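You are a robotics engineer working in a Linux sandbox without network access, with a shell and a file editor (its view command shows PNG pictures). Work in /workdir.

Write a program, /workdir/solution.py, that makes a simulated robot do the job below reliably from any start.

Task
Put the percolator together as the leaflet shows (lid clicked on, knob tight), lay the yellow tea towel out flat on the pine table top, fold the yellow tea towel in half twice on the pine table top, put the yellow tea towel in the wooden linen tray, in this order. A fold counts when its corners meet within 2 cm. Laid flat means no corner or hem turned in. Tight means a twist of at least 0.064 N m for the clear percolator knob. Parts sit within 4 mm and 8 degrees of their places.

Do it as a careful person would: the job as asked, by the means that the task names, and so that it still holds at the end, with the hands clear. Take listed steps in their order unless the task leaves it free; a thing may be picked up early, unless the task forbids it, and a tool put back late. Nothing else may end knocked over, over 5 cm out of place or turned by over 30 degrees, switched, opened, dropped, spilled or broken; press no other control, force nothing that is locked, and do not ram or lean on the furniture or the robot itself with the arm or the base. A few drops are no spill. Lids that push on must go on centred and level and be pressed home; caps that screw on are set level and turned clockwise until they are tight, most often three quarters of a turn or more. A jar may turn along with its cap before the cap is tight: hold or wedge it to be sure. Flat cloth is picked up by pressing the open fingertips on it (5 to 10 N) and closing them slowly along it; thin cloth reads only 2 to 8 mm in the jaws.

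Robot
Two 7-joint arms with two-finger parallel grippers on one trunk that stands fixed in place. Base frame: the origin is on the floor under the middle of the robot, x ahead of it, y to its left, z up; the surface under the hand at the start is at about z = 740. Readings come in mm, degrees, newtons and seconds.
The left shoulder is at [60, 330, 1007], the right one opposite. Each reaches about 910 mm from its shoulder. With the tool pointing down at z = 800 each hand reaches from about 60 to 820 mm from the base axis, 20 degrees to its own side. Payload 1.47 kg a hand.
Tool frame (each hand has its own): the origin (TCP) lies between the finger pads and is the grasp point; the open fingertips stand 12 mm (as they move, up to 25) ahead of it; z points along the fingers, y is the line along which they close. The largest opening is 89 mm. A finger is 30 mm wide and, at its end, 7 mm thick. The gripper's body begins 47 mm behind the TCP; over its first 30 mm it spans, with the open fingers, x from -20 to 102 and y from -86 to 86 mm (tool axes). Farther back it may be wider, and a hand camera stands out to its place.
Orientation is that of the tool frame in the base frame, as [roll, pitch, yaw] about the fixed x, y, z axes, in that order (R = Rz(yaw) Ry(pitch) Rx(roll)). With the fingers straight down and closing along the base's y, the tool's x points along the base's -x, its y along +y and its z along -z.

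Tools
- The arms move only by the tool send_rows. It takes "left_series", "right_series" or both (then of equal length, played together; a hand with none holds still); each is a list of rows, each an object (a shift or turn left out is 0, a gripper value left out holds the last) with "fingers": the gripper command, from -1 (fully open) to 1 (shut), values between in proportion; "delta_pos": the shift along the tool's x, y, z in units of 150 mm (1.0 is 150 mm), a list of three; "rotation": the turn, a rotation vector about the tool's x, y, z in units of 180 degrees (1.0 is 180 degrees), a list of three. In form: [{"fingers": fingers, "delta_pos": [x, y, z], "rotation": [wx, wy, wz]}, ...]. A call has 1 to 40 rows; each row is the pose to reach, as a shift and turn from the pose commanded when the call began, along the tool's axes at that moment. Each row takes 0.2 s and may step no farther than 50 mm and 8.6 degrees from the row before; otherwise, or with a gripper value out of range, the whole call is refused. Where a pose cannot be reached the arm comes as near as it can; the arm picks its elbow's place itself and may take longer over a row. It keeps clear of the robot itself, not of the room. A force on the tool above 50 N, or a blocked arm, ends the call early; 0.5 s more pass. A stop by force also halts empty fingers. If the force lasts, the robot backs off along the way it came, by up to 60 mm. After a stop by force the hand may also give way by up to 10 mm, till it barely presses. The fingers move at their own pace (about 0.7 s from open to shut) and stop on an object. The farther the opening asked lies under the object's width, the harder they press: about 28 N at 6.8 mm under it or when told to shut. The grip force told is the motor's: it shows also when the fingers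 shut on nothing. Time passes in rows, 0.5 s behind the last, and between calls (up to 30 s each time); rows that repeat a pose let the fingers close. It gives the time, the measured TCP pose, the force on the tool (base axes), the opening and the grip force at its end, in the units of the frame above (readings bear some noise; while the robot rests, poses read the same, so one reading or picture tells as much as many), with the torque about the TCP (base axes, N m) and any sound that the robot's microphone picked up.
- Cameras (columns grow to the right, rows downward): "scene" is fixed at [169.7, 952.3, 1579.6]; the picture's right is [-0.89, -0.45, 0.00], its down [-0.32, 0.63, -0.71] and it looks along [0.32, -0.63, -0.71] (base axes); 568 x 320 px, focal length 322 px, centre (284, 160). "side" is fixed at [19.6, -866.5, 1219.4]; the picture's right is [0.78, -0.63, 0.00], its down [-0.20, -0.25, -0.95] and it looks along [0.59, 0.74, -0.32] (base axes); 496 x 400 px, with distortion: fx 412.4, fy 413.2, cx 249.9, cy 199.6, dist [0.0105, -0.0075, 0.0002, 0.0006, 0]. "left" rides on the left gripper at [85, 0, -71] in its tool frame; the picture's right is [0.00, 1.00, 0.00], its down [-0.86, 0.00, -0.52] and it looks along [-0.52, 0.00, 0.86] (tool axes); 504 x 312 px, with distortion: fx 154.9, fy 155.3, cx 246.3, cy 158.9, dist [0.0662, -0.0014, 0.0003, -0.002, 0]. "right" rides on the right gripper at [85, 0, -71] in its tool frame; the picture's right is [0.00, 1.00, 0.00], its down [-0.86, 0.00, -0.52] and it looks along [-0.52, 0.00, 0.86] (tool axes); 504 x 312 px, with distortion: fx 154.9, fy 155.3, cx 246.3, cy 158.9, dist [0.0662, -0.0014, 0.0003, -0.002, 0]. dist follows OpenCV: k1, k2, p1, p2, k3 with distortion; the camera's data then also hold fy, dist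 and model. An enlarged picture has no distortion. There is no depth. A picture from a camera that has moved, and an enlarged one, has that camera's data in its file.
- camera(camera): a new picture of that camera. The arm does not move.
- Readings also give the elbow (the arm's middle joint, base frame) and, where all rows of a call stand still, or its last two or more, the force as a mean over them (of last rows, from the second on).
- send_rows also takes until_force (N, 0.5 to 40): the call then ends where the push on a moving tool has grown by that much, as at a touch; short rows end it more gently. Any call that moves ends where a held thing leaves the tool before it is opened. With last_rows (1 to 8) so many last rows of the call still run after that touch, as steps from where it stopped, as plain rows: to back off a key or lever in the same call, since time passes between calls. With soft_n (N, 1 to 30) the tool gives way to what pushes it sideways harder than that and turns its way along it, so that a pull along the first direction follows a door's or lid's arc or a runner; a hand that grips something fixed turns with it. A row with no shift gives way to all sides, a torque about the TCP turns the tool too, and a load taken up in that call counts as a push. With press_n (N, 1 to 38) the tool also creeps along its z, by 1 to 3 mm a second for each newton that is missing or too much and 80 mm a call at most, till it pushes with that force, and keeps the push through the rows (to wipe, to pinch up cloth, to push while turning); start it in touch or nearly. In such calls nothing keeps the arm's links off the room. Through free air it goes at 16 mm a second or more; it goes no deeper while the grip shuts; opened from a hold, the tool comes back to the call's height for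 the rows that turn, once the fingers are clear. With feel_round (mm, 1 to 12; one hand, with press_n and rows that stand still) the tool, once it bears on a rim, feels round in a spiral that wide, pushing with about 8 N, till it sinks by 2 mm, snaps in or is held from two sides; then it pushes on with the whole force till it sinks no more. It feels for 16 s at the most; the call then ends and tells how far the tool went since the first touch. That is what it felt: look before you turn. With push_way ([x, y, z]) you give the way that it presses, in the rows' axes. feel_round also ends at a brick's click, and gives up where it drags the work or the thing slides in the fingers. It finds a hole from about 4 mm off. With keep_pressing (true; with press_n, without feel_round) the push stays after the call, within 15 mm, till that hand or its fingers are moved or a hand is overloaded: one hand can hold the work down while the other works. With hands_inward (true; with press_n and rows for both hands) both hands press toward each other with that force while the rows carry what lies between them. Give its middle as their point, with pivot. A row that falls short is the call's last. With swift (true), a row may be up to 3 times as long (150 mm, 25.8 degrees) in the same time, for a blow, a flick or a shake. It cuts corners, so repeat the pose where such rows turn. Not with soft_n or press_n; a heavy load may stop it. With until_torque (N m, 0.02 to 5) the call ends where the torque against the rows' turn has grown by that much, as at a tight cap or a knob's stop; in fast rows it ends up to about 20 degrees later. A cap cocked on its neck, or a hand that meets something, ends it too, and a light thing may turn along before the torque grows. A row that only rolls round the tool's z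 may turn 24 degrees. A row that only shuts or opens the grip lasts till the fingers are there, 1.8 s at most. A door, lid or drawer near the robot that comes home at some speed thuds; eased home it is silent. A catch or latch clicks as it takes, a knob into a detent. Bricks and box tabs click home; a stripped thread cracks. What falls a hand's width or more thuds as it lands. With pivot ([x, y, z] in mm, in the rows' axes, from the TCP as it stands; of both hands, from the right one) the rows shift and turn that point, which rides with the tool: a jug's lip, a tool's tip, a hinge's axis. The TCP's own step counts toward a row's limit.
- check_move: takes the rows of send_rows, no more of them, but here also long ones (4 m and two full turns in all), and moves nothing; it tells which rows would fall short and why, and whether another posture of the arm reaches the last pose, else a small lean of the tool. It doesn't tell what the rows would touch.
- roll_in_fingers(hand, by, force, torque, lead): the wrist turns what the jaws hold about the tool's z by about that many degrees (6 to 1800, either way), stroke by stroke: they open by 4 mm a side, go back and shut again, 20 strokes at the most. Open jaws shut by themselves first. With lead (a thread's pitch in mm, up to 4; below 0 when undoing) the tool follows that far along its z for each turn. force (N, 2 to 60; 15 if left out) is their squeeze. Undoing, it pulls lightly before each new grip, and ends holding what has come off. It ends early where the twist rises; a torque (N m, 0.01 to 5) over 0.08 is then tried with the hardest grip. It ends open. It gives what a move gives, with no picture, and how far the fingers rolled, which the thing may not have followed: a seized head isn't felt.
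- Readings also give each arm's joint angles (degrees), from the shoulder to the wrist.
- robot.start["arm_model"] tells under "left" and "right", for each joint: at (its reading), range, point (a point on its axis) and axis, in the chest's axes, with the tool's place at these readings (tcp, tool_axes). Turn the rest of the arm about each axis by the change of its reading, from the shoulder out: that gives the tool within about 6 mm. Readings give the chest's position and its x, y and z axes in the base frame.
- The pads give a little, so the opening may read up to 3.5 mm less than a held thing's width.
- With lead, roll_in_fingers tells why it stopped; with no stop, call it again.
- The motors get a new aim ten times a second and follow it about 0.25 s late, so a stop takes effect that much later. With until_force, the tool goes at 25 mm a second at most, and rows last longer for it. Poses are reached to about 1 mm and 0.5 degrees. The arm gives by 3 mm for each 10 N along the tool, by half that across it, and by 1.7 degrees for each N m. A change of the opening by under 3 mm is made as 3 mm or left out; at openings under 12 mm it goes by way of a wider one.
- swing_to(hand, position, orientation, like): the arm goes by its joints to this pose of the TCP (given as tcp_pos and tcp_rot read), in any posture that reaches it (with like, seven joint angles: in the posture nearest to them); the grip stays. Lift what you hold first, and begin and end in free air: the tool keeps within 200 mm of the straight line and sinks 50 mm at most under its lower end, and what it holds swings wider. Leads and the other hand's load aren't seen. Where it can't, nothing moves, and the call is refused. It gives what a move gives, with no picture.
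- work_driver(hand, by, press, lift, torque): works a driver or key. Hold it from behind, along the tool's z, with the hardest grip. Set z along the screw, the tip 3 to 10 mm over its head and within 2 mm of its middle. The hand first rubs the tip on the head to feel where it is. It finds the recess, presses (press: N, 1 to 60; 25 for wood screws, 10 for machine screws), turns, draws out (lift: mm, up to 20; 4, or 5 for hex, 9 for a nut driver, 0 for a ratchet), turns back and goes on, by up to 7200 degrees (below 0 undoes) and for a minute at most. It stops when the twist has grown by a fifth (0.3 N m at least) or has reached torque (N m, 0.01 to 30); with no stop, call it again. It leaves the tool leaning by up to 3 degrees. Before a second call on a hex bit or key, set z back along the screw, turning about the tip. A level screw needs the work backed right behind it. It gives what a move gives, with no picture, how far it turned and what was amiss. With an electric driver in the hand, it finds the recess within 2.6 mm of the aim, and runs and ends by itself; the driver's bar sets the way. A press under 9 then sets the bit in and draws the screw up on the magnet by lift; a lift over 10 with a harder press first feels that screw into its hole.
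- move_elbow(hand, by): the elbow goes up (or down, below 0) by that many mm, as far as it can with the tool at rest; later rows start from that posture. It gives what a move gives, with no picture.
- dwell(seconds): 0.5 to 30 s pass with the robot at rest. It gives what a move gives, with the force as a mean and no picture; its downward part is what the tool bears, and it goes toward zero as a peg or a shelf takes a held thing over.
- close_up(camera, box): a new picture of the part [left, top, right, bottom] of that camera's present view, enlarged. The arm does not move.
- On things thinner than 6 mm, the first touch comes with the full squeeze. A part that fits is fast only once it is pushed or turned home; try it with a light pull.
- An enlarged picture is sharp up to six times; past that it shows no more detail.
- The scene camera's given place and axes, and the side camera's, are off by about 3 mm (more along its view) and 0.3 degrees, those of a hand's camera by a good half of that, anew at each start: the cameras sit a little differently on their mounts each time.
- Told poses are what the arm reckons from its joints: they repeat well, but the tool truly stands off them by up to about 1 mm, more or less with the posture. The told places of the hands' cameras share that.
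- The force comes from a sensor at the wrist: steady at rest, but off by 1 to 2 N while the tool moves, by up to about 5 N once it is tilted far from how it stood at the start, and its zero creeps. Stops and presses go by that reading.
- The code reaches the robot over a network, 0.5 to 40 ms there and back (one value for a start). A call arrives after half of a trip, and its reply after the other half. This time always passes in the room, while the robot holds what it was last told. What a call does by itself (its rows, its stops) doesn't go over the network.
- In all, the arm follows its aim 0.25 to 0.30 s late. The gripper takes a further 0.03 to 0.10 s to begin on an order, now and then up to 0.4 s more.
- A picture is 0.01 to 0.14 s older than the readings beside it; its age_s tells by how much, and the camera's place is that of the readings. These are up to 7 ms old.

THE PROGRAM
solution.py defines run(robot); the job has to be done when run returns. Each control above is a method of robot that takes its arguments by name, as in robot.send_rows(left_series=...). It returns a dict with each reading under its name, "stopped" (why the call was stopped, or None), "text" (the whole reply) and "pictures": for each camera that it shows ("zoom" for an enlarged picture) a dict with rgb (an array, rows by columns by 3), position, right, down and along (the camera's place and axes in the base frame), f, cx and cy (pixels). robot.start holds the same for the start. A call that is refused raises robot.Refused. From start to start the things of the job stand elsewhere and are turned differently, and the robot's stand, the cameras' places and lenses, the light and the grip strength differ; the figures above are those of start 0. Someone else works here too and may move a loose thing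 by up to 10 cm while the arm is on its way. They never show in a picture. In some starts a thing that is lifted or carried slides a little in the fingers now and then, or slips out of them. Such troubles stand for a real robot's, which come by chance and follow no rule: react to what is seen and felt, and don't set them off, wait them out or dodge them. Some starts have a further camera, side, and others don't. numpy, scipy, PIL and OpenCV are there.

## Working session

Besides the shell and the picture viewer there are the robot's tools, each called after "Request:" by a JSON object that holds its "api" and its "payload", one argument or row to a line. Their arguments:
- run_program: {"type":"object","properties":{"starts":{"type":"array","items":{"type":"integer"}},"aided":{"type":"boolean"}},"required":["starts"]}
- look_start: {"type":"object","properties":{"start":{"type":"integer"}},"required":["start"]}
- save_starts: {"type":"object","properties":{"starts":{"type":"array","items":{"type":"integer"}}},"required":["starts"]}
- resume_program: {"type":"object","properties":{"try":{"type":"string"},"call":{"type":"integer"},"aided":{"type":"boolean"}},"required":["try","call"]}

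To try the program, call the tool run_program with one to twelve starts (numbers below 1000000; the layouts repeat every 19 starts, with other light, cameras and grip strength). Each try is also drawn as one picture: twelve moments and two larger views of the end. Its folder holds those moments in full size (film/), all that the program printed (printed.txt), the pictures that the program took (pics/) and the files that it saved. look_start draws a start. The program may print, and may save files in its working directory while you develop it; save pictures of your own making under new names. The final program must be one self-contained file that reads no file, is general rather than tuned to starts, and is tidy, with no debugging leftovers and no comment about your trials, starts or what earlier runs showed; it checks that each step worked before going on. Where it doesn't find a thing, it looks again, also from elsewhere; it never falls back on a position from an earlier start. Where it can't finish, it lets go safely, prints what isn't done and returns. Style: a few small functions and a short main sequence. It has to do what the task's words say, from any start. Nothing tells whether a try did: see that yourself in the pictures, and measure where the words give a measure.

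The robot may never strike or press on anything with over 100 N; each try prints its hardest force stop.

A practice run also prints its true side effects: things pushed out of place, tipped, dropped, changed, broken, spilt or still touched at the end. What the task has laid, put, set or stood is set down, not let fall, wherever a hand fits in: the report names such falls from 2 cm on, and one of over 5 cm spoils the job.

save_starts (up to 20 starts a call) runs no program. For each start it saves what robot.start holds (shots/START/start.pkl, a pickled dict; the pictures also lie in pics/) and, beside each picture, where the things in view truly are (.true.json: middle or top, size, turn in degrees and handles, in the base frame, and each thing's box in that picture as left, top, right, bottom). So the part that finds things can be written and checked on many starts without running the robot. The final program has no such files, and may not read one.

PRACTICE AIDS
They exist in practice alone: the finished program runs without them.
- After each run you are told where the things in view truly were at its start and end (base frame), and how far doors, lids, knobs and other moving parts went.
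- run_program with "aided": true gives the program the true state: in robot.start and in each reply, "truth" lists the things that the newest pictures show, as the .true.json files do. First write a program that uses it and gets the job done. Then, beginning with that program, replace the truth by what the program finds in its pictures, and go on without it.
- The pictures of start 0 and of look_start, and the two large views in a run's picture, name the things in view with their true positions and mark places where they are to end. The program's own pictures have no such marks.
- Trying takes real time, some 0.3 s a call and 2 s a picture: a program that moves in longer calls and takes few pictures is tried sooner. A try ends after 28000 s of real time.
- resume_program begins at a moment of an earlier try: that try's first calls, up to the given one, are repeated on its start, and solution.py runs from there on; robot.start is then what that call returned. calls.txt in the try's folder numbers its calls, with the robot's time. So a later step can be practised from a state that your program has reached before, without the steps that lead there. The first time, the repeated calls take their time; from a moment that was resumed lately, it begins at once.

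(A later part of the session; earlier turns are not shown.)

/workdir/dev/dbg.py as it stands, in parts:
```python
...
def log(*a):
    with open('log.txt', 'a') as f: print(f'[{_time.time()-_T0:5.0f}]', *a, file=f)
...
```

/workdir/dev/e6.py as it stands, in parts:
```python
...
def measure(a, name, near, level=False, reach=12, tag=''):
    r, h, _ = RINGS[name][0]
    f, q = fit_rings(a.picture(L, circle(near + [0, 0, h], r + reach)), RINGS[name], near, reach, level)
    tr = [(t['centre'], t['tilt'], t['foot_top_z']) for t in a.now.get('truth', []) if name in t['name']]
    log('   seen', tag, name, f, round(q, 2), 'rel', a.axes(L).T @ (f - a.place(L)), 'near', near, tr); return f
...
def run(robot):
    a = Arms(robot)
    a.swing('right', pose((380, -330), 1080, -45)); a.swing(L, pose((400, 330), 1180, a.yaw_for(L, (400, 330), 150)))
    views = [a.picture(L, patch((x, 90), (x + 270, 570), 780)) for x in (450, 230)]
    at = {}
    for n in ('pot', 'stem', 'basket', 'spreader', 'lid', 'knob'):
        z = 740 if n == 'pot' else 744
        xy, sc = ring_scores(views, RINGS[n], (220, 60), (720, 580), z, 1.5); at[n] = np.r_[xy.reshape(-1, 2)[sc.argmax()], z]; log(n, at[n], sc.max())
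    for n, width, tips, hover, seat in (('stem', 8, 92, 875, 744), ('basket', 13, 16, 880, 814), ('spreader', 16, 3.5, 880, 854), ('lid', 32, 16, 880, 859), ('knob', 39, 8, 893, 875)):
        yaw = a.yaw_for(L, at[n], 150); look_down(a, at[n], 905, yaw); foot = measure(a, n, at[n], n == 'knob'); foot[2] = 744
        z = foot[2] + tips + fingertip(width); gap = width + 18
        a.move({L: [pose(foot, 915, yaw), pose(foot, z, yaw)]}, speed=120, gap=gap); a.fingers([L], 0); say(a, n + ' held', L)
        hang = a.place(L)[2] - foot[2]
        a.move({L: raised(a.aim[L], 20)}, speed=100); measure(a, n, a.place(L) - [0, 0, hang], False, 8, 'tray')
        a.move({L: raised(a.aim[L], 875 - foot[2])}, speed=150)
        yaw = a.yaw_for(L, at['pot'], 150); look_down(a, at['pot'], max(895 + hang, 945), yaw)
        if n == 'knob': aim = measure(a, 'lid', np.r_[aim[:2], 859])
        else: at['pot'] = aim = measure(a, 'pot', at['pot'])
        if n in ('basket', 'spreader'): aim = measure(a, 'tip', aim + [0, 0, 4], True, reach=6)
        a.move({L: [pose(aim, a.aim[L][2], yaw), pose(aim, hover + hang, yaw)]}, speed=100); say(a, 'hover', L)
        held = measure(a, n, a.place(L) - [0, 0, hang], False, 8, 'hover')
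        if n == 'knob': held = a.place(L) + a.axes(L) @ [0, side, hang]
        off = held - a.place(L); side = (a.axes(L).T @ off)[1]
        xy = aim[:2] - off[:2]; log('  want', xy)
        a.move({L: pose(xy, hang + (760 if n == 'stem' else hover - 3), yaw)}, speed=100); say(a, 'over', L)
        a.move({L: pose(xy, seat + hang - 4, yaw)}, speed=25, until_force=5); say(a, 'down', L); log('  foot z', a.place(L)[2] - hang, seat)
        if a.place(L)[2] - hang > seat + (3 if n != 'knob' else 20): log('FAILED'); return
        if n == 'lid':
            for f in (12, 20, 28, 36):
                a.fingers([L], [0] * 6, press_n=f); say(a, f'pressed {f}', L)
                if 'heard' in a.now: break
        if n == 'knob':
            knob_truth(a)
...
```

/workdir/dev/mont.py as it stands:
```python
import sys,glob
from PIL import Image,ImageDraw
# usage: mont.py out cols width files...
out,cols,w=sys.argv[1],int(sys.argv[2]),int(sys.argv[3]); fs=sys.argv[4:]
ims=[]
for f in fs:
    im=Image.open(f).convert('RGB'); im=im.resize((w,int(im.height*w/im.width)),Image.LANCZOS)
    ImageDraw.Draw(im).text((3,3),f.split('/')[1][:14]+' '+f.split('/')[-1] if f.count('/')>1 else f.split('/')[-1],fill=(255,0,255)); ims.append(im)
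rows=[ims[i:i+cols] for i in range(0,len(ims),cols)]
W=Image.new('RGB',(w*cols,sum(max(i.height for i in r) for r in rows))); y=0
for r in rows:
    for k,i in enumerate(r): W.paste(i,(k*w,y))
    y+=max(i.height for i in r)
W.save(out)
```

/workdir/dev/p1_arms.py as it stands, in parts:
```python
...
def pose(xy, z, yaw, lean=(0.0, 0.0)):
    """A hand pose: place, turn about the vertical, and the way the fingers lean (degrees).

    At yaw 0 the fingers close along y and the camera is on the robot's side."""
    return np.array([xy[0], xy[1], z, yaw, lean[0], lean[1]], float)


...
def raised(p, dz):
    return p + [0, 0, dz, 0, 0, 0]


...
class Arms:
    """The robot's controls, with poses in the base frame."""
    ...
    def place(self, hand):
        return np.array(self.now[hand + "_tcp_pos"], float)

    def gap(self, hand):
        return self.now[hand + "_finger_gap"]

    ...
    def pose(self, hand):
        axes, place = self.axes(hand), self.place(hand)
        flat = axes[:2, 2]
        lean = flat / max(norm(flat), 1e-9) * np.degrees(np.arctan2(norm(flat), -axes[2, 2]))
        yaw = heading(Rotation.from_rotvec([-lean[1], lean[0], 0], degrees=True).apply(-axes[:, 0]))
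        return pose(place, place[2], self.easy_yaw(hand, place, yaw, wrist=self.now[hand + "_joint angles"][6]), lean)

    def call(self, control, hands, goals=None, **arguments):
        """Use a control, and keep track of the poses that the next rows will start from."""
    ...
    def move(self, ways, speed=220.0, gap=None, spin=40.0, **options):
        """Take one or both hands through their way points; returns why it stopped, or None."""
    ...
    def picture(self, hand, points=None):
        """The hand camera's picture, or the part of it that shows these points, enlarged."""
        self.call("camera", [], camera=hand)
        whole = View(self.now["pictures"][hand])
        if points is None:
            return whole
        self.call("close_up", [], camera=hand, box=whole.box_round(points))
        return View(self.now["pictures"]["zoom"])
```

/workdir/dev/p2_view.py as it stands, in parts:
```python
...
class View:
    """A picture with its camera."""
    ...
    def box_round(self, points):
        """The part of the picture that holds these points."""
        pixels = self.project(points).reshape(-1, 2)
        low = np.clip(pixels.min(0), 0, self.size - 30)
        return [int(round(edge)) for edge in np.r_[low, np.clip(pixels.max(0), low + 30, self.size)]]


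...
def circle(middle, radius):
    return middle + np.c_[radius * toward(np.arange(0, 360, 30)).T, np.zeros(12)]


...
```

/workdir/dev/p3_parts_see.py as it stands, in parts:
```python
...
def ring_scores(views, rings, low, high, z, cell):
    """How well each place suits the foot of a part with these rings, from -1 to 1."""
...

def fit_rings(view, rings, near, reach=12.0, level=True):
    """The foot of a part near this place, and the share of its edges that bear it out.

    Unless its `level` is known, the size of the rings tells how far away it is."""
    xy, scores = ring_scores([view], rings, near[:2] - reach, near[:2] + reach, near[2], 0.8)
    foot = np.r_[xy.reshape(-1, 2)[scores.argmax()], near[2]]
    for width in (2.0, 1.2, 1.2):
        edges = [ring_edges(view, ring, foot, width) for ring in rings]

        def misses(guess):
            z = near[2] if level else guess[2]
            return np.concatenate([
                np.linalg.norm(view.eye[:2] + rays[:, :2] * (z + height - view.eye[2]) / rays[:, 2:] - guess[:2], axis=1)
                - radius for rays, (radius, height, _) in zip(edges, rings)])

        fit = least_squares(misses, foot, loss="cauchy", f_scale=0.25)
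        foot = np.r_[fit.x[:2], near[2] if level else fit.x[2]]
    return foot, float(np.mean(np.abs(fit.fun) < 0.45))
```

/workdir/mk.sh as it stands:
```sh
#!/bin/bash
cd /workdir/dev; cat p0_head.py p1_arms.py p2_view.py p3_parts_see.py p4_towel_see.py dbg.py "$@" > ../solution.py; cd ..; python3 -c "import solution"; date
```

Request:
{"api": "run_program", "payload": {
  "starts": [13,2,14,24,35,49],
  "aided": true
}}

```text
start 13: the program crashed; ended at 14 s after 10 calls; force stops 0; side effects: none; picture: runs/010_start13/film.png
truly, at the start (base frame, mm): percolator pot middle [539.0, 284.0, 802.0], turned 103.0 degrees; pump stem middle [396.0, 270.0, 808.0], turned -95.0 degrees; grounds basket middle [401.0, 363.0, 764.0], turned -95.0 degrees; spreader plate middle [288.0, 294.0, 750.0], turned -95.0 degrees; percolator lid middle [302.0, 418.0, 756.0], turned -95.0 degrees; clear percolator knob middle [412.0, 451.0, 758.0], turned -95.0 degrees; yellow tea towel middle [446.0, 49.0, 768.0], its own corners [[354.0, -13.0, 741.0], [435.0, 108.0, 741.0], [387.0, 149.0, 741.0], [505.0, -71.0, 741.0]], 21% lying open; pine table top top [620.0, 48.0, 740.0], turned 90.0 degrees; linen box top [421.0, -290.0, 746.0], turned -97.0 degrees; wooden linen tray middle [421.0, -290.0, 762.0], turned -97.0 degrees; percolator leaflet middle [720.0, 48.0, 873.0], turned -90.0 degrees; draining tray middle [346.0, 364.0, 746.0], turned -95.0 degrees
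truly, at the end (base frame, mm): percolator pot middle [539.0, 284.0, 802.0], turned 103.0 degrees; pump stem middle [396.0, 270.0, 808.0], turned -95.0 degrees; grounds basket middle [401.0, 363.0, 764.0], turned -95.0 degrees; spreader plate middle [288.0, 294.0, 750.0], turned -95.0 degrees; percolator lid middle [302.0, 418.0, 756.0], turned -95.0 degrees; clear percolator knob middle [412.0, 451.0, 758.0], turned -95.0 degrees; yellow tea towel middle [446.0, 49.0, 768.0], its own corners [[354.0, -13.0, 741.0], [435.0, 108.0, 741.0], [387.0, 149.0, 741.0], [505.0, -71.0, 741.0]], 21% lying open; pine table top top [620.0, 48.0, 740.0], turned 90.0 degrees; linen box top [421.0, -290.0, 746.0], turned -97.0 degrees; draining tray middle [346.0, 364.0, 746.0], turned -95.0 degrees; percolator leaflet middle [720.0, 48.0, 873.0], turned -90.0 degrees; wooden linen tray middle [421.0, -290.0, 762.0], turned -97.0 degrees; swivel spout middle [650.0, 605.0, 792.0], turned -90.0 degrees
Traceback (most recent call last):
  File "solution.py", line 446, in run
    yaw = a.yaw_for(L, at[n], 150); look_down(a, at[n], 905, yaw); foot = measure(a, n, at[n], n == 'knob'); foot[2] = 744
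                                                                          ~~~~~~~^^^^^^^^^^^^^^^^^^^^^^^^^^
  File "solution.py", line 432, in measure
    log('   seen', tag, name, f, round(q, 2), 'rel', a.axes(L).T @ (f - a.place(L)), 'near', near, tr); return f
                                                     ~~~~~~^^^
  File "solution.py", line 72, in axes
    return Rotation.from_euler("xyz", self.now[hand + "_tcp_rot"], degrees=True).as_matrix()
                                      ~~~~~~~~^^^^^^^^^^^^^^^^^^^
KeyError: 'left_tcp_rot'

start 2: the program crashed; ended at 13 s after 10 calls; force stops 0; side effects: none; picture: runs/010_start2/film.png
truly, at the start (base frame, mm): percolator pot middle [570.0, 303.0, 802.0], turned 85.0 degrees; pump stem middle [438.0, 140.0, 808.0], turned -85.0 degrees; grounds basket middle [427.0, 232.0, 764.0], turned -85.0 degrees; spreader plate middle [327.0, 146.0, 750.0], turned -85.0 degrees; percolator lid middle [321.0, 271.0, 756.0], turned -85.0 degrees; clear percolator knob middle [423.0, 321.0, 758.0], turned -85.0 degrees; yellow tea towel middle [436.0, -98.0, 770.0], its own corners [[349.0, -153.0, 741.0], [428.0, -42.0, 741.0], [373.0, -4.0, 741.0], [545.0, -186.0, 781.0]], 19% lying open; pine table top top [620.0, -52.0, 740.0], turned 90.0 degrees; linen box top [427.0, -305.0, 746.0], turned -66.0 degrees; draining tray middle [373.0, 225.0, 746.0], turned -85.0 degrees; wooden linen tray middle [427.0, -305.0, 762.0], turned -66.0 degrees
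truly, at the end (base frame, mm): percolator pot middle [570.0, 303.0, 802.0], turned 85.0 degrees; pump stem middle [438.0, 140.0, 808.0], turned -85.0 degrees; grounds basket middle [427.0, 232.0, 764.0], turned -85.0 degrees; spreader plate middle [327.0, 146.0, 750.0], turned -85.0 degrees; percolator lid middle [321.0, 271.0, 756.0], turned -85.0 degrees; clear percolator knob middle [423.0, 321.0, 758.0], turned -85.0 degrees; yellow tea towel middle [436.0, -98.0, 770.0], its own corners [[349.0, -153.0, 741.0], [428.0, -42.0, 741.0], [373.0, -4.0, 741.0], [545.0, -186.0, 781.0]], 19% lying open; pine table top top [620.0, -52.0, 740.0], turned 90.0 degrees; linen box top [427.0, -305.0, 746.0], turned -66.0 degrees; draining tray middle [373.0, 225.0, 746.0], turned -85.0 degrees; percolator leaflet middle [720.0, -52.0, 873.0], turned -90.0 degrees; wooden linen tray middle [427.0, -305.0, 762.0], turned -66.0 degrees
Traceback (most recent call last):
  File "solution.py", line 446, in run
    yaw = a.yaw_for(L, at[n], 150); look_down(a, at[n], 905, yaw); foot = measure(a, n, at[n], n == 'knob'); foot[2] = 744
                                                                          ~~~~~~~^^^^^^^^^^^^^^^^^^^^^^^^^^
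  File "solution.py", line 432, in measure
    log('   seen', tag, name, f, round(q, 2), 'rel', a.axes(L).T @ (f - a.place(L)), 'near', near, tr); return f
                                                     ~~~~~~^^^
  File "solution.py", line 72, in axes
    return Rotation.from_euler("xyz", self.now[hand + "_tcp_rot"], degrees=True).as_matrix()
                                      ~~~~~~~~^^^^^^^^^^^^^^^^^^^
KeyError: 'left_tcp_rot'

start 14: the program crashed; ended at 9 s after 10 calls; force stops 0; side effects: none; picture: runs/010_start14/film.png
truly, at the start (base frame, mm): percolator pot middle [592.0, 458.0, 802.0], turned -95.0 degrees; pump stem middle [425.0, 320.0, 808.0], turned -97.0 degrees; grounds basket middle [433.0, 412.0, 764.0], turned -97.0 degrees; spreader plate middle [318.0, 348.0, 750.0], turned -97.0 degrees; percolator lid middle [336.0, 471.0, 756.0], turned -97.0 degrees; clear percolator knob middle [447.0, 500.0, 758.0], turned -97.0 degrees; yellow tea towel middle [423.0, 42.0, 767.0], its own corners [[333.0, -22.0, 741.0], [399.0, 74.0, 741.0], [370.0, 124.0, 741.0], [503.0, -60.0, 741.0]], 20% lying open; pine table top top [620.0, 98.0, 740.0], turned 90.0 degrees; linen box top [430.0, -255.0, 746.0], turned -97.0 degrees; percolator leaflet middle [670.0, 143.0, 873.0], turned -80.0 degrees; wooden linen tray middle [430.0, -255.0, 762.0], turned -97.0 degrees; draining tray middle [378.0, 416.0, 746.0], turned -97.0 degrees
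truly, at the end (base frame, mm): percolator pot middle [592.0, 458.0, 802.0], turned -95.0 degrees; pump stem middle [425.0, 320.0, 808.0], turned -97.0 degrees; grounds basket middle [433.0, 412.0, 764.0], turned -97.0 degrees; spreader plate middle [318.0, 348.0, 750.0], turned -97.0 degrees; percolator lid middle [336.0, 471.0, 756.0], turned -97.0 degrees; clear percolator knob middle [447.0, 500.0, 758.0], turned -97.0 degrees; yellow tea towel middle [423.0, 42.0, 767.0], its own corners [[333.0, -22.0, 741.0], [399.0, 74.0, 741.0], [370.0, 124.0, 741.0], [503.0, -60.0, 741.0]], 20% lying open; pine table top top [620.0, 98.0, 740.0], turned 90.0 degrees; linen box top [430.0, -255.0, 746.0], turned -97.0 degrees; draining tray middle [378.0, 416.0, 746.0], turned -97.0 degrees; percolator leaflet middle [670.0, 143.0, 873.0], turned -80.0 degrees; wooden linen tray middle [430.0, -255.0, 762.0], turned -97.0 degrees; swivel spout middle [650.0, 655.0, 792.0], turned -90.0 degrees; ginger tin middle [385.0, -635.0, 778.0], turned -95.0 degrees; spout rest middle [653.0, 655.0, 763.0], turned -90.0 degrees; nutmeg tin middle [465.0, -635.0, 778.0], turned -84.0 degrees
Traceback (most recent call last):
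  File "solution.py", line 446, in run
    yaw = a.yaw_for(L, at[n], 150); look_down(a, at[n], 905, yaw); foot = measure(a, n, at[n], n == 'knob'); foot[2] = 744
                                                                          ~~~~~~~^^^^^^^^^^^^^^^^^^^^^^^^^^
  File "solution.py", line 432, in measure
    log('   seen', tag, name, f, round(q, 2), 'rel', a.axes(L).T @ (f - a.place(L)), 'near', near, tr); return f
                                                     ~~~~~~^^^
  File "solution.py", line 72, in axes
    return Rotation.from_euler("xyz", self.now[hand + "_tcp_rot"], degrees=True).as_matrix()
                                      ~~~~~~~~^^^^^^^^^^^^^^^^^^^
KeyError: 'left_tcp_rot'

start 24: the program crashed; ended at 7 s after 10 calls; force stops 0; side effects: none; picture: runs/010_start24/film.png
truly, at the start (base frame, mm): percolator pot middle [557.0, 432.0, 802.0], turned 156.0 degrees; pump stem middle [402.0, 332.0, 808.0], turned -88.0 degrees; grounds basket middle [396.0, 425.0, 764.0], turned -88.0 degrees; spreader plate middle [291.0, 343.0, 750.0], turned -88.0 degrees; percolator lid middle [291.0, 468.0, 756.0], turned -88.0 degrees; clear percolator knob middle [396.0, 514.0, 758.0], turned -88.0 degrees; yellow tea towel middle [452.0, 87.0, 769.0], its own corners [[370.0, 15.0, 741.0], [440.0, 128.0, 741.0], [395.0, 167.0, 741.0], [536.0, 0.0, 741.0]], 19% lying open; pine table top top [620.0, 98.0, 740.0], turned 90.0 degrees; linen box top [436.0, -236.0, 746.0], turned -94.0 degrees; draining tray middle [341.0, 420.0, 746.0], turned -88.0 degrees; percolator leaflet middle [714.0, 105.0, 873.0], turned -90.0 degrees; wooden linen tray middle [436.0, -236.0, 762.0], turned -94.0 degrees
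truly, at the end (base frame, mm): percolator pot middle [557.0, 432.0, 802.0], turned 156.0 degrees; pump stem middle [402.0, 332.0, 808.0], turned -88.0 degrees; grounds basket middle [396.0, 425.0, 764.0], turned -88.0 degrees; spreader plate middle [291.0, 343.0, 750.0], turned -88.0 degrees; percolator lid middle [291.0, 468.0, 756.0], turned -88.0 degrees; clear percolator knob middle [396.0, 514.0, 758.0], turned -88.0 degrees; yellow tea towel middle [452.0, 87.0, 769.0], its own corners [[370.0, 15.0, 741.0], [440.0, 128.0, 741.0], [395.0, 167.0, 741.0], [536.0, 0.0, 741.0]], 19% lying open; pine table top top [620.0, 98.0, 740.0], turned 90.0 degrees; linen box top [436.0, -236.0, 746.0], turned -94.0 degrees; draining tray middle [341.0, 420.0, 746.0], turned -88.0 degrees; percolator leaflet middle [714.0, 105.0, 873.0], turned -90.0 degrees; wooden linen tray middle [436.0, -236.0, 762.0], turned -94.0 degrees; swivel spout middle [650.0, 655.0, 792.0], turned -90.0 degrees; ginger tin middle [385.0, -635.0, 778.0], turned -95.0 degrees; spout rest middle [653.0, 655.0, 763.0], turned -90.0 degrees; nutmeg tin middle [465.0, -635.0, 778.0], turned -84.0 degrees
Traceback (most recent call last):
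  File "solution.py", line 446, in run
    yaw = a.yaw_for(L, at[n], 150); look_down(a, at[n], 905, yaw); foot = measure(a, n, at[n], n == 'knob'); foot[2] = 744
                                                                          ~~~~~~~^^^^^^^^^^^^^^^^^^^^^^^^^^
  File "solution.py", line 432, in measure
    log('   seen', tag, name, f, round(q, 2), 'rel', a.axes(L).T @ (f - a.place(L)), 'near', near, tr); return f
                                                     ~~~~~~^^^
  File "solution.py", line 72, in axes
    return Rotation.from_euler("xyz", self.now[hand + "_tcp_rot"], degrees=True).as_matrix()
                                      ~~~~~~~~^^^^^^^^^^^^^^^^^^^
KeyError: 'left_tcp_rot'

start 35: the program crashed; ended at 13 s after 10 calls; force stops 0; side effects: none; picture: runs/010_start35/film.png
truly, at the start (base frame, mm): percolator pot middle [596.0, 311.0, 802.0], turned -80.0 degrees; pump stem middle [407.0, 247.0, 808.0], turned -87.0 degrees; grounds basket middle [400.0, 340.0, 764.0], turned -87.0 degrees; spreader plate middle [297.0, 257.0, 750.0], turned -87.0 degrees; percolator lid middle [295.0, 382.0, 756.0], turned -87.0 degrees; clear percolator knob middle [399.0, 429.0, 758.0], turned -87.0 degrees; yellow tea towel middle [385.0, -25.0, 768.0], its own corners [[306.0, -89.0, 741.0], [376.0, 28.0, 741.0], [331.0, 61.0, 741.0], [475.0, -124.0, 741.0]], 21% lying open; pine table top top [620.0, -2.0, 740.0], turned 90.0 degrees; linen box top [416.0, -283.0, 746.0], turned -116.0 degrees; draining tray middle [345.0, 335.0, 746.0], turned -87.0 degrees; wooden linen tray middle [416.0, -283.0, 762.0], turned -116.0 degrees; swivel spout middle [650.0, 555.0, 792.0], turned -90.0 degrees; spout rest middle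 [653.0, 555.0, 763.0], turned -90.0 degrees; percolator leaflet middle [720.0, -2.0, 873.0], turned -90.0 degrees
truly, at the end (base frame, mm): percolator pot middle [596.0, 311.0, 802.0], turned -80.0 degrees; pump stem middle [407.0, 247.0, 808.0], turned -87.0 degrees; grounds basket middle [400.0, 340.0, 764.0], turned -87.0 degrees; spreader plate middle [297.0, 257.0, 750.0], turned -87.0 degrees; percolator lid middle [295.0, 382.0, 756.0], turned -87.0 degrees; clear percolator knob middle [399.0, 429.0, 758.0], turned -87.0 degrees; yellow tea towel middle [385.0, -25.0, 768.0], its own corners [[306.0, -89.0, 741.0], [376.0, 28.0, 741.0], [331.0, 61.0, 741.0], [475.0, -124.0, 741.0]], 21% lying open; pine table top top [620.0, -2.0, 740.0], turned 90.0 degrees; linen box top [416.0, -283.0, 746.0], turned -116.0 degrees; draining tray middle [345.0, 335.0, 746.0], turned -87.0 degrees; percolator leaflet middle [720.0, -2.0, 873.0], turned -90.0 degrees; wooden linen tray middle [416.0, -283.0, 762.0], turned -116.0 degrees; swivel spout middle [650.0, 555.0, 792.0], turned -90.0 degrees; spout rest middle [653.0, 555.0, 763.0], turned -90.0 degrees
Traceback (most recent call last):
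  File "solution.py", line 446, in run
    yaw = a.yaw_for(L, at[n], 150); look_down(a, at[n], 905, yaw); foot = measure(a, n, at[n], n == 'knob'); foot[2] = 744
                                                                          ~~~~~~~^^^^^^^^^^^^^^^^^^^^^^^^^^
  File "solution.py", line 432, in measure
    log('   seen', tag, name, f, round(q, 2), 'rel', a.axes(L).T @ (f - a.place(L)), 'near', near, tr); return f
                                                     ~~~~~~^^^
  File "solution.py", line 72, in axes
    return Rotation.from_euler("xyz", self.now[hand + "_tcp_rot"], degrees=True).as_matrix()
                                      ~~~~~~~~^^^^^^^^^^^^^^^^^^^
KeyError: 'left_tcp_rot'

start 49: the program crashed; ended at 14 s after 10 calls; force stops 0; side effects: none; picture: runs/010_start49/film.png
truly, at the start (base frame, mm): percolator pot middle [592.0, 484.0, 802.0], turned 75.0 degrees; pump stem middle [421.0, 294.0, 808.0], turned -96.0 degrees; grounds basket middle [428.0, 387.0, 764.0], turned -96.0 degrees; spreader plate middle [313.0, 320.0, 750.0], turned -96.0 degrees; percolator lid middle [330.0, 444.0, 756.0], turned -96.0 degrees; clear percolator knob middle [440.0, 475.0, 758.0], turned -96.0 degrees; yellow tea towel middle [403.0, 50.0, 766.0], its own corners [[327.0, -33.0, 741.0], [378.0, 94.0, 741.0], [346.0, 115.0, 741.0], [518.0, -13.0, 743.0]], 20% lying open; pine table top top [620.0, 98.0, 740.0], turned 90.0 degrees; linen box top [406.0, -227.0, 746.0], turned -90.0 degrees; draining tray middle [373.0, 390.0, 746.0], turned -96.0 degrees; wooden linen tray middle [406.0, -227.0, 762.0], turned -90.0 degrees; percolator leaflet middle [713.0, 83.0, 873.0], turned -91.0 degrees
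truly, at the end (base frame, mm): percolator pot middle [592.0, 484.0, 802.0], turned 75.0 degrees; pump stem middle [421.0, 294.0, 808.0], turned -96.0 degrees; grounds basket middle [428.0, 387.0, 764.0], turned -96.0 degrees; spreader plate middle [313.0, 320.0, 750.0], turned -96.0 degrees; percolator lid middle [330.0, 444.0, 756.0], turned -96.0 degrees; clear percolator knob middle [440.0, 475.0, 758.0], turned -96.0 degrees; yellow tea towel middle [403.0, 50.0, 766.0], its own corners [[327.0, -33.0, 741.0], [378.0, 94.0, 741.0], [346.0, 115.0, 741.0], [518.0, -13.0, 743.0]], 20% lying open; pine table top top [620.0, 98.0, 740.0], turned 90.0 degrees; linen box top [406.0, -227.0, 746.0], turned -90.0 degrees; draining tray middle [373.0, 390.0, 746.0], turned -96.0 degrees; percolator leaflet middle [713.0, 83.0, 873.0], turned -91.0 degrees; wooden linen tray middle [406.0, -227.0, 762.0], turned -90.0 degrees; ginger tin middle [385.0, -635.0, 778.0], turned -95.0 degrees; nutmeg tin middle [465.0, -635.0, 778.0], turned -84.0 degrees; moving label middle [605.0, -615.0, 815.0], turned -90.0 degrees
Traceback (most recent call last):
  File "solution.py", line 446, in run
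    yaw = a.yaw_for(L, at[n], 150); look_down(a, at[n], 905, yaw); foot = measure(a, n, at[n], n == 'knob'); foot[2] = 744
                                                                          ~~~~~~~^^^^^^^^^^^^^^^^^^^^^^^^^^
  File "solution.py", line 432, in measure
    log('   seen', tag, name, f, round(q, 2), 'rel', a.axes(L).T @ (f - a.place(L)), 'near', near, tr); return f
                                                     ~~~~~~^^^
  File "solution.py", line 72, in axes
    return Rotation.from_euler("xyz", self.now[hand + "_tcp_rot"], degrees=True).as_matrix()
                                      ~~~~~~~~^^^^^^^^^^^^^^^^^^^
KeyError: 'left_tcp_rot'
```

```bash
cd /workdir && python3 - <<'E'
s=open('dev/p1_arms.py').read()
s=s[:s.index('        self.call("camera"')]+'''        whole = View(self.robot.camera(camera=hand)["pictures"][hand])
        if points is None:
            return whole
        return View(self.robot.close_up(camera=hand, box=whole.box_round(points))["pictures"]["zoom"])


'''
open('dev/p1_arms.py','w').write(s)
s=open('dev/dbg.py').read()
s+='''class Spy:
    """Keeps the truth of the newest picture."""
    def __init__(self, robot): self._r = robot; self.seen = []
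    def __getattr__(self, k):
        f = getattr(self._r, k)
        if k != 'camera': return f
        def g(**kw):
            r = f(**kw); self.seen = r.get('truth', []); return r
        return g
'''
open('dev/dbg.py','w').write(s)
s=open('dev/e6.py').read()
s=s.replace("a.now.get('truth', [])","a.robot.seen").replace("a = Arms(robot)","robot = Spy(robot); a = Arms(robot)")
open('dev/e6.py','w').write(s)
E
./mk.sh e6.py
```

```text
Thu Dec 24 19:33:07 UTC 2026
```

Request:
{"api": "run_program", "payload": {
  "starts": [13],
  "aided": true
}}

```text
start 13: the program ran to its end; ended at 48 s after 45 calls; force stops 0; side effects: perk basket is still touched; picture: runs/011_start13/film.png
truly, at the start (base frame, mm): percolator pot middle [539.0, 284.0, 802.0], turned 103.0 degrees; pump stem middle [396.0, 270.0, 808.0], turned -95.0 degrees; grounds basket middle [401.0, 363.0, 764.0], turned -95.0 degrees; spreader plate middle [288.0, 294.0, 750.0], turned -95.0 degrees; percolator lid middle [302.0, 418.0, 756.0], turned -95.0 degrees; clear percolator knob middle [412.0, 451.0, 758.0], turned -95.0 degrees; yellow tea towel middle [446.0, 49.0, 768.0], its own corners [[354.0, -13.0, 741.0], [435.0, 108.0, 741.0], [387.0, 149.0, 741.0], [505.0, -71.0, 741.0]], 21% lying open; pine table top top [620.0, 48.0, 740.0], turned 90.0 degrees; linen box top [421.0, -290.0, 746.0], turned -97.0 degrees; wooden linen tray middle [421.0, -290.0, 762.0], turned -97.0 degrees; percolator leaflet middle [720.0, 48.0, 873.0], turned -90.0 degrees; draining tray middle [346.0, 364.0, 746.0], turned -95.0 degrees
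truly, at the end (base frame, mm): percolator pot middle [538.0, 286.0, 802.0], turned 104.0 degrees; pump stem middle [538.0, 279.0, 809.0], turned -91.0 degrees; grounds basket middle [538.0, 280.0, 835.0], turned -112.0 degrees; spreader plate middle [288.0, 294.0, 750.0], turned -95.0 degrees; percolator lid middle [302.0, 418.0, 756.0], turned -95.0 degrees; clear percolator knob middle [412.0, 451.0, 758.0], turned -95.0 degrees; yellow tea towel middle [446.0, 49.0, 768.0], its own corners [[354.0, -13.0, 741.0], [435.0, 108.0, 741.0], [387.0, 149.0, 741.0], [505.0, -71.0, 741.0]], 21% lying open; pine table top top [620.0, 48.0, 740.0], turned 90.0 degrees; linen box top [421.0, -290.0, 746.0], turned -97.0 degrees; draining tray middle [346.0, 364.0, 746.0], turned -95.0 degrees; percolator leaflet middle [720.0, 48.0, 873.0], turned -90.0 degrees; wooden linen tray middle [421.0, -290.0, 762.0], turned -97.0 degrees; swivel spout middle [650.0, 605.0, 792.0], turned -90.0 degrees; spout rest middle [653.0, 605.0, 763.0], turned -90.0 degrees; pump leaflet middle [929.0, 273.0, 873.0], turned -90.0 degrees; nylon bearing ring middle [555.0, 705.0, 744.0], turned -90.0 degrees
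```

```bash
cd /workdir && cut -c9-230 runs/011_start13/log.txt | tail -n +7 | sed 's/ q \[[^]]*\]//; s/  */ /g'
```

```text
 seen stem [394.52 270.47 744.67] 1.0 rel [ 73.95 0.69 160.07] near [395.5 270. 744. ] [([396.0, 270.0, 808.0], 0, [744.0, 872.0])]
stem held t 16.9 l [394.4 270.4 861. 319.7 -0.21 -0.09] F [ 0.1 0.1 -0.1] gap 8.0 27.8 
 seen tray stem [394.22 269.52 766.18] 0.94 rel [ -0.34 -0.51 115.63] near [394.7 270.3 764.8] [([395.0, 269.0, 829.0], 0, [765.0, 893.0])]
 seen pot [539.42 275.51 739.04] 1.0 rel [ 73.56 -0.43 273.26] near [541. 274.5 740. ] [([539.0, 284.0, 802.0], 0, [740.0, 865.0])]
hover t 24.1 l [538.7 275.8 991.9 323.5 -0.08 0.06] F [ 0.1 0.1 -0.1] gap 8.0 27.9 
 seen hover stem [538.36 274.91 876.32] 0.92 rel [ -0.46 -0.92 115.58] near [538.7 275.8 874.9] [([539.0, 274.0, 939.0], 0, [875.0, 1003.0])]
 want [539.76 276.4 ]
over t 26.2 l [539.8 276.7 876.4 323.4 -0.08 0.06] F [ 0.2 0. -0.3] gap 8.0 28.0 
down t 27.8 l [540.6 276.5 860.6 323.4 0. 0. ] F [-0.1 0. 0.5] gap 8.0 27.9 stopped in row 5 (left hand): the force on the tool changed by as much as was asked; the c
 foot z 743.6 744
 seen basket [398.91 363.59 743.74] 1.0 rel [ 72.8 -0.3 161.44] near [400. 363. 744.] [([401.0, 363.0, 764.0], 0, [744.0, 784.0])]
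basket held t 36.1 l [398.7 363.4 785.1 335.8 -0.13 -0.05] F [-0.1 0.2 0.2] gap 13.7 27.8 
 seen tray basket [397.57 362.9 764.18] 0.73 rel [ 0.57 -0.7 40.93] near [398.5 363.4 764. ] [([400.0, 362.0, 784.0], 0, [764.0, 804.0])]
 seen pot [539.08 275.7 739.21] 1.0 rel [ 72.86 0.45 205.09] near [539.42 275.51 739.04] [([539.0, 284.0, 802.0], 0, [740.0, 865.0])]
 seen tip [539.59 276.19 743.21] 0.92 rel [ 72.74 1.15 201.09] near [539.08 275.7 743.21] []
hover t 43.6 l [539.3 276.3 921.2 323.4 0. 0. ] F [ 0.1 0.2 -0.2] gap 13.7 28.1 
 seen hover basket [542.68 270.01 879.29] 0.43 rel [-6.46 -3.03 41.91] near [539.3 276.3 880.1] [([541.0, 274.0, 883.0], 1, [862.0, 903.0])]
 want [536.21 282.48]
over t 44.7 l [536.6 282.2 918.6 323.4 0.08 -0.06] F [ 0.6 -0.9 -0.2] gap 13.7 28.0 
down t 47.6 l [536.5 282.6 873.2 323.4 0.08 -0.06] F [ 0.8 -0.3 1.2] gap 13.7 27.8 stopped in row 12 (left hand): the force on the tool changed by as much as was asked; the 
 foot z 832.1 814
FAILED
```

```bash
cd /workdir && python3 dev/mont.py m0.png 4 450 $(ls runs/011_start13/pics/*zoom.png | tail -n +4 | head -8); cat runs/011_start13/calls.txt | tail -22 | cut -c1-150
```

```text
24 27.8 s send_rows
25 28.8 s send_rows
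26 29.9 s send_rows
27 31.7 s send_rows
28 31.8 s camera
29 31.8 s close_up
30 34.7 s send_rows
31 36.1 s send_rows
32 37.0 s send_rows
33 37.1 s camera
34 37.1 s close_up
35 39.0 s send_rows
36 41.4 s send_rows
37 41.4 s camera
38 41.4 s close_up
39 41.5 s camera
40 41.6 s close_up
41 43.6 s send_rows
42 43.6 s camera
43 43.7 s close_up
44 44.7 s send_rows
45 47.6 s send_rows
```

View /workdir/m0.png

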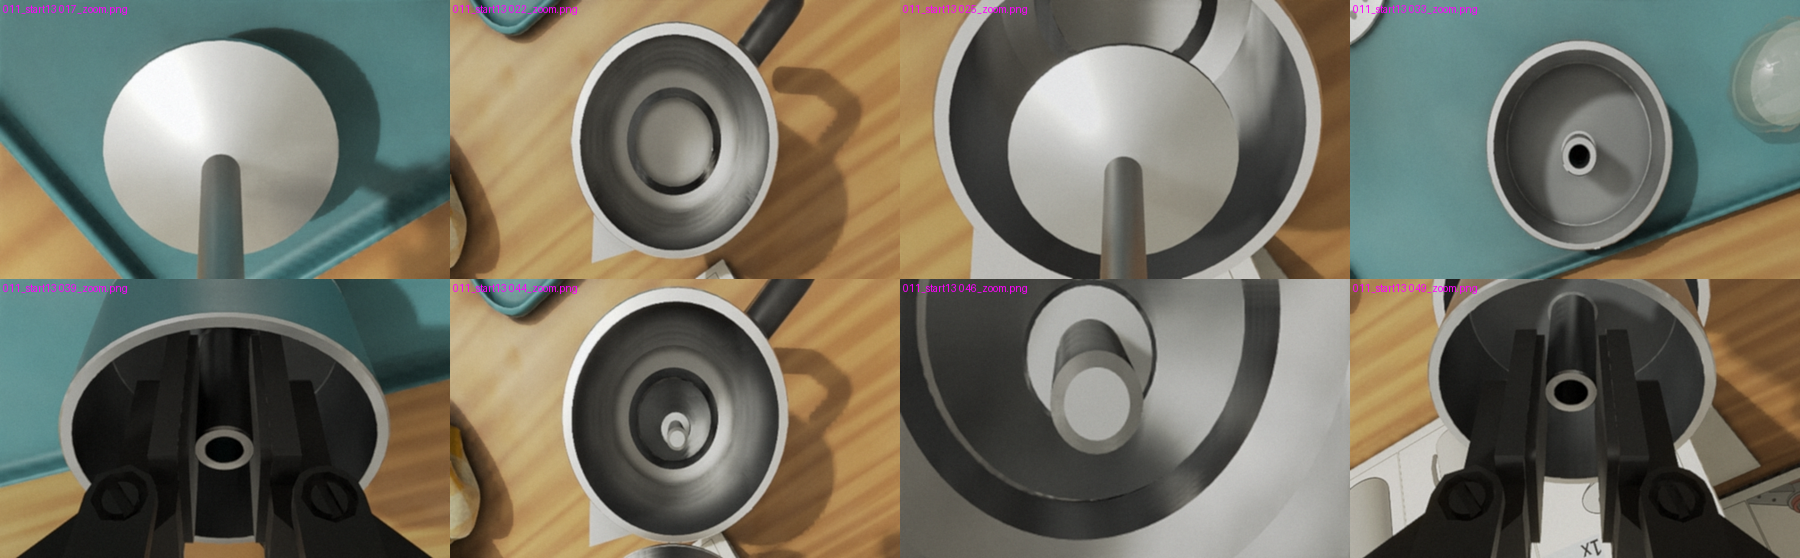

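```bash
cd /workdir && python3 - <<'E'
s=open('dev/p3_parts_see.py').read()
s=s.replace('''def fit_rings(view, rings, near, reach=12.0, level=True):''','''def fit_rings(view, rings, near, reach=12.0, level=False, drops=(0.0,)):''')
s=s.replace('''    xy, scores = ring_scores([view], rings, near[:2] - reach, near[:2] + reach, near[2], 0.8)
    foot = np.r_[xy.reshape(-1, 2)[scores.argmax()], near[2]]
''','''    maps = [ring_scores([view], rings, near[:2] - reach, near[:2] + reach, near[2] - drop, 0.8) for drop in drops]
    best = np.argmax([scores.max() for _, scores in maps])
    xy, scores = maps[best]
    foot = np.r_[xy.reshape(-1, 2)[scores.argmax()], near[2] - drops[best]]
''')
open('dev/p3_parts_see.py','w').write(s)
s=open('dev/e6.py').read()
s=s.replace("RINGS[name], near, reach, level)","RINGS[name], near, reach, level, np.arange(-2, 30, 2.) if tag else (0,))")
s=s.replace("circle(near + [0, 0, h], r + reach))","np.r_[circle(near + [0, 0, h], r + reach), circle(near + [0, 0, h - (20 if tag else 0)], r + reach)])")
s=s.replace("(('stem', 8, 92, 875, 744), ('basket', 13, 16, 880, 814), ('spreader', 16, 3.5, 880, 854), ('lid', 32, 16, 880, 859), ('knob', 39, 8, 893, 875))","(('stem', 8, 85, 890, 744), ('basket', 13, 12, 898, 814), ('spreader', 16, 3.5, 885, 854), ('lid', 32, 15, 885, 859), ('knob', 39, 6, 905, 875))")
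s=s.replace("gap = width + 18","gap = width + 14").replace("raised(a.aim[L], 875 - foot[2])","raised(a.aim[L], hover - 20 - foot[2])").replace("max(895 + hang, 945)","max(hover + hang, 945)")
s=s.replace("off = held - a.place(L); side","off = held - a.place(L)\n        if abs(-off[2] - hang) > 4: log('SLID', n, -off[2] - hang); hang = -off[2] + dz\n        side")
s=s.replace("foot[2] = 744\n","dz = dz if n == 'knob' else foot[2] - 744; foot[2] = 744\n")
s=s.replace("hang + (760 if n == 'stem' else hover - 3)","hang + (770 if n == 'stem' else 893 if n == 'knob' else 877)")
s=s.replace("        a.move({L: [pose(aim, a.aim[L][2]","        if a.gap(L) < width - 5: log('LOST', n); return\n        a.move({L: [pose(aim, a.aim[L][2]")
open('dev/e6.py','w').write(s)
E
./mk.sh e6.py
```

```text
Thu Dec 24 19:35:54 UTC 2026
```

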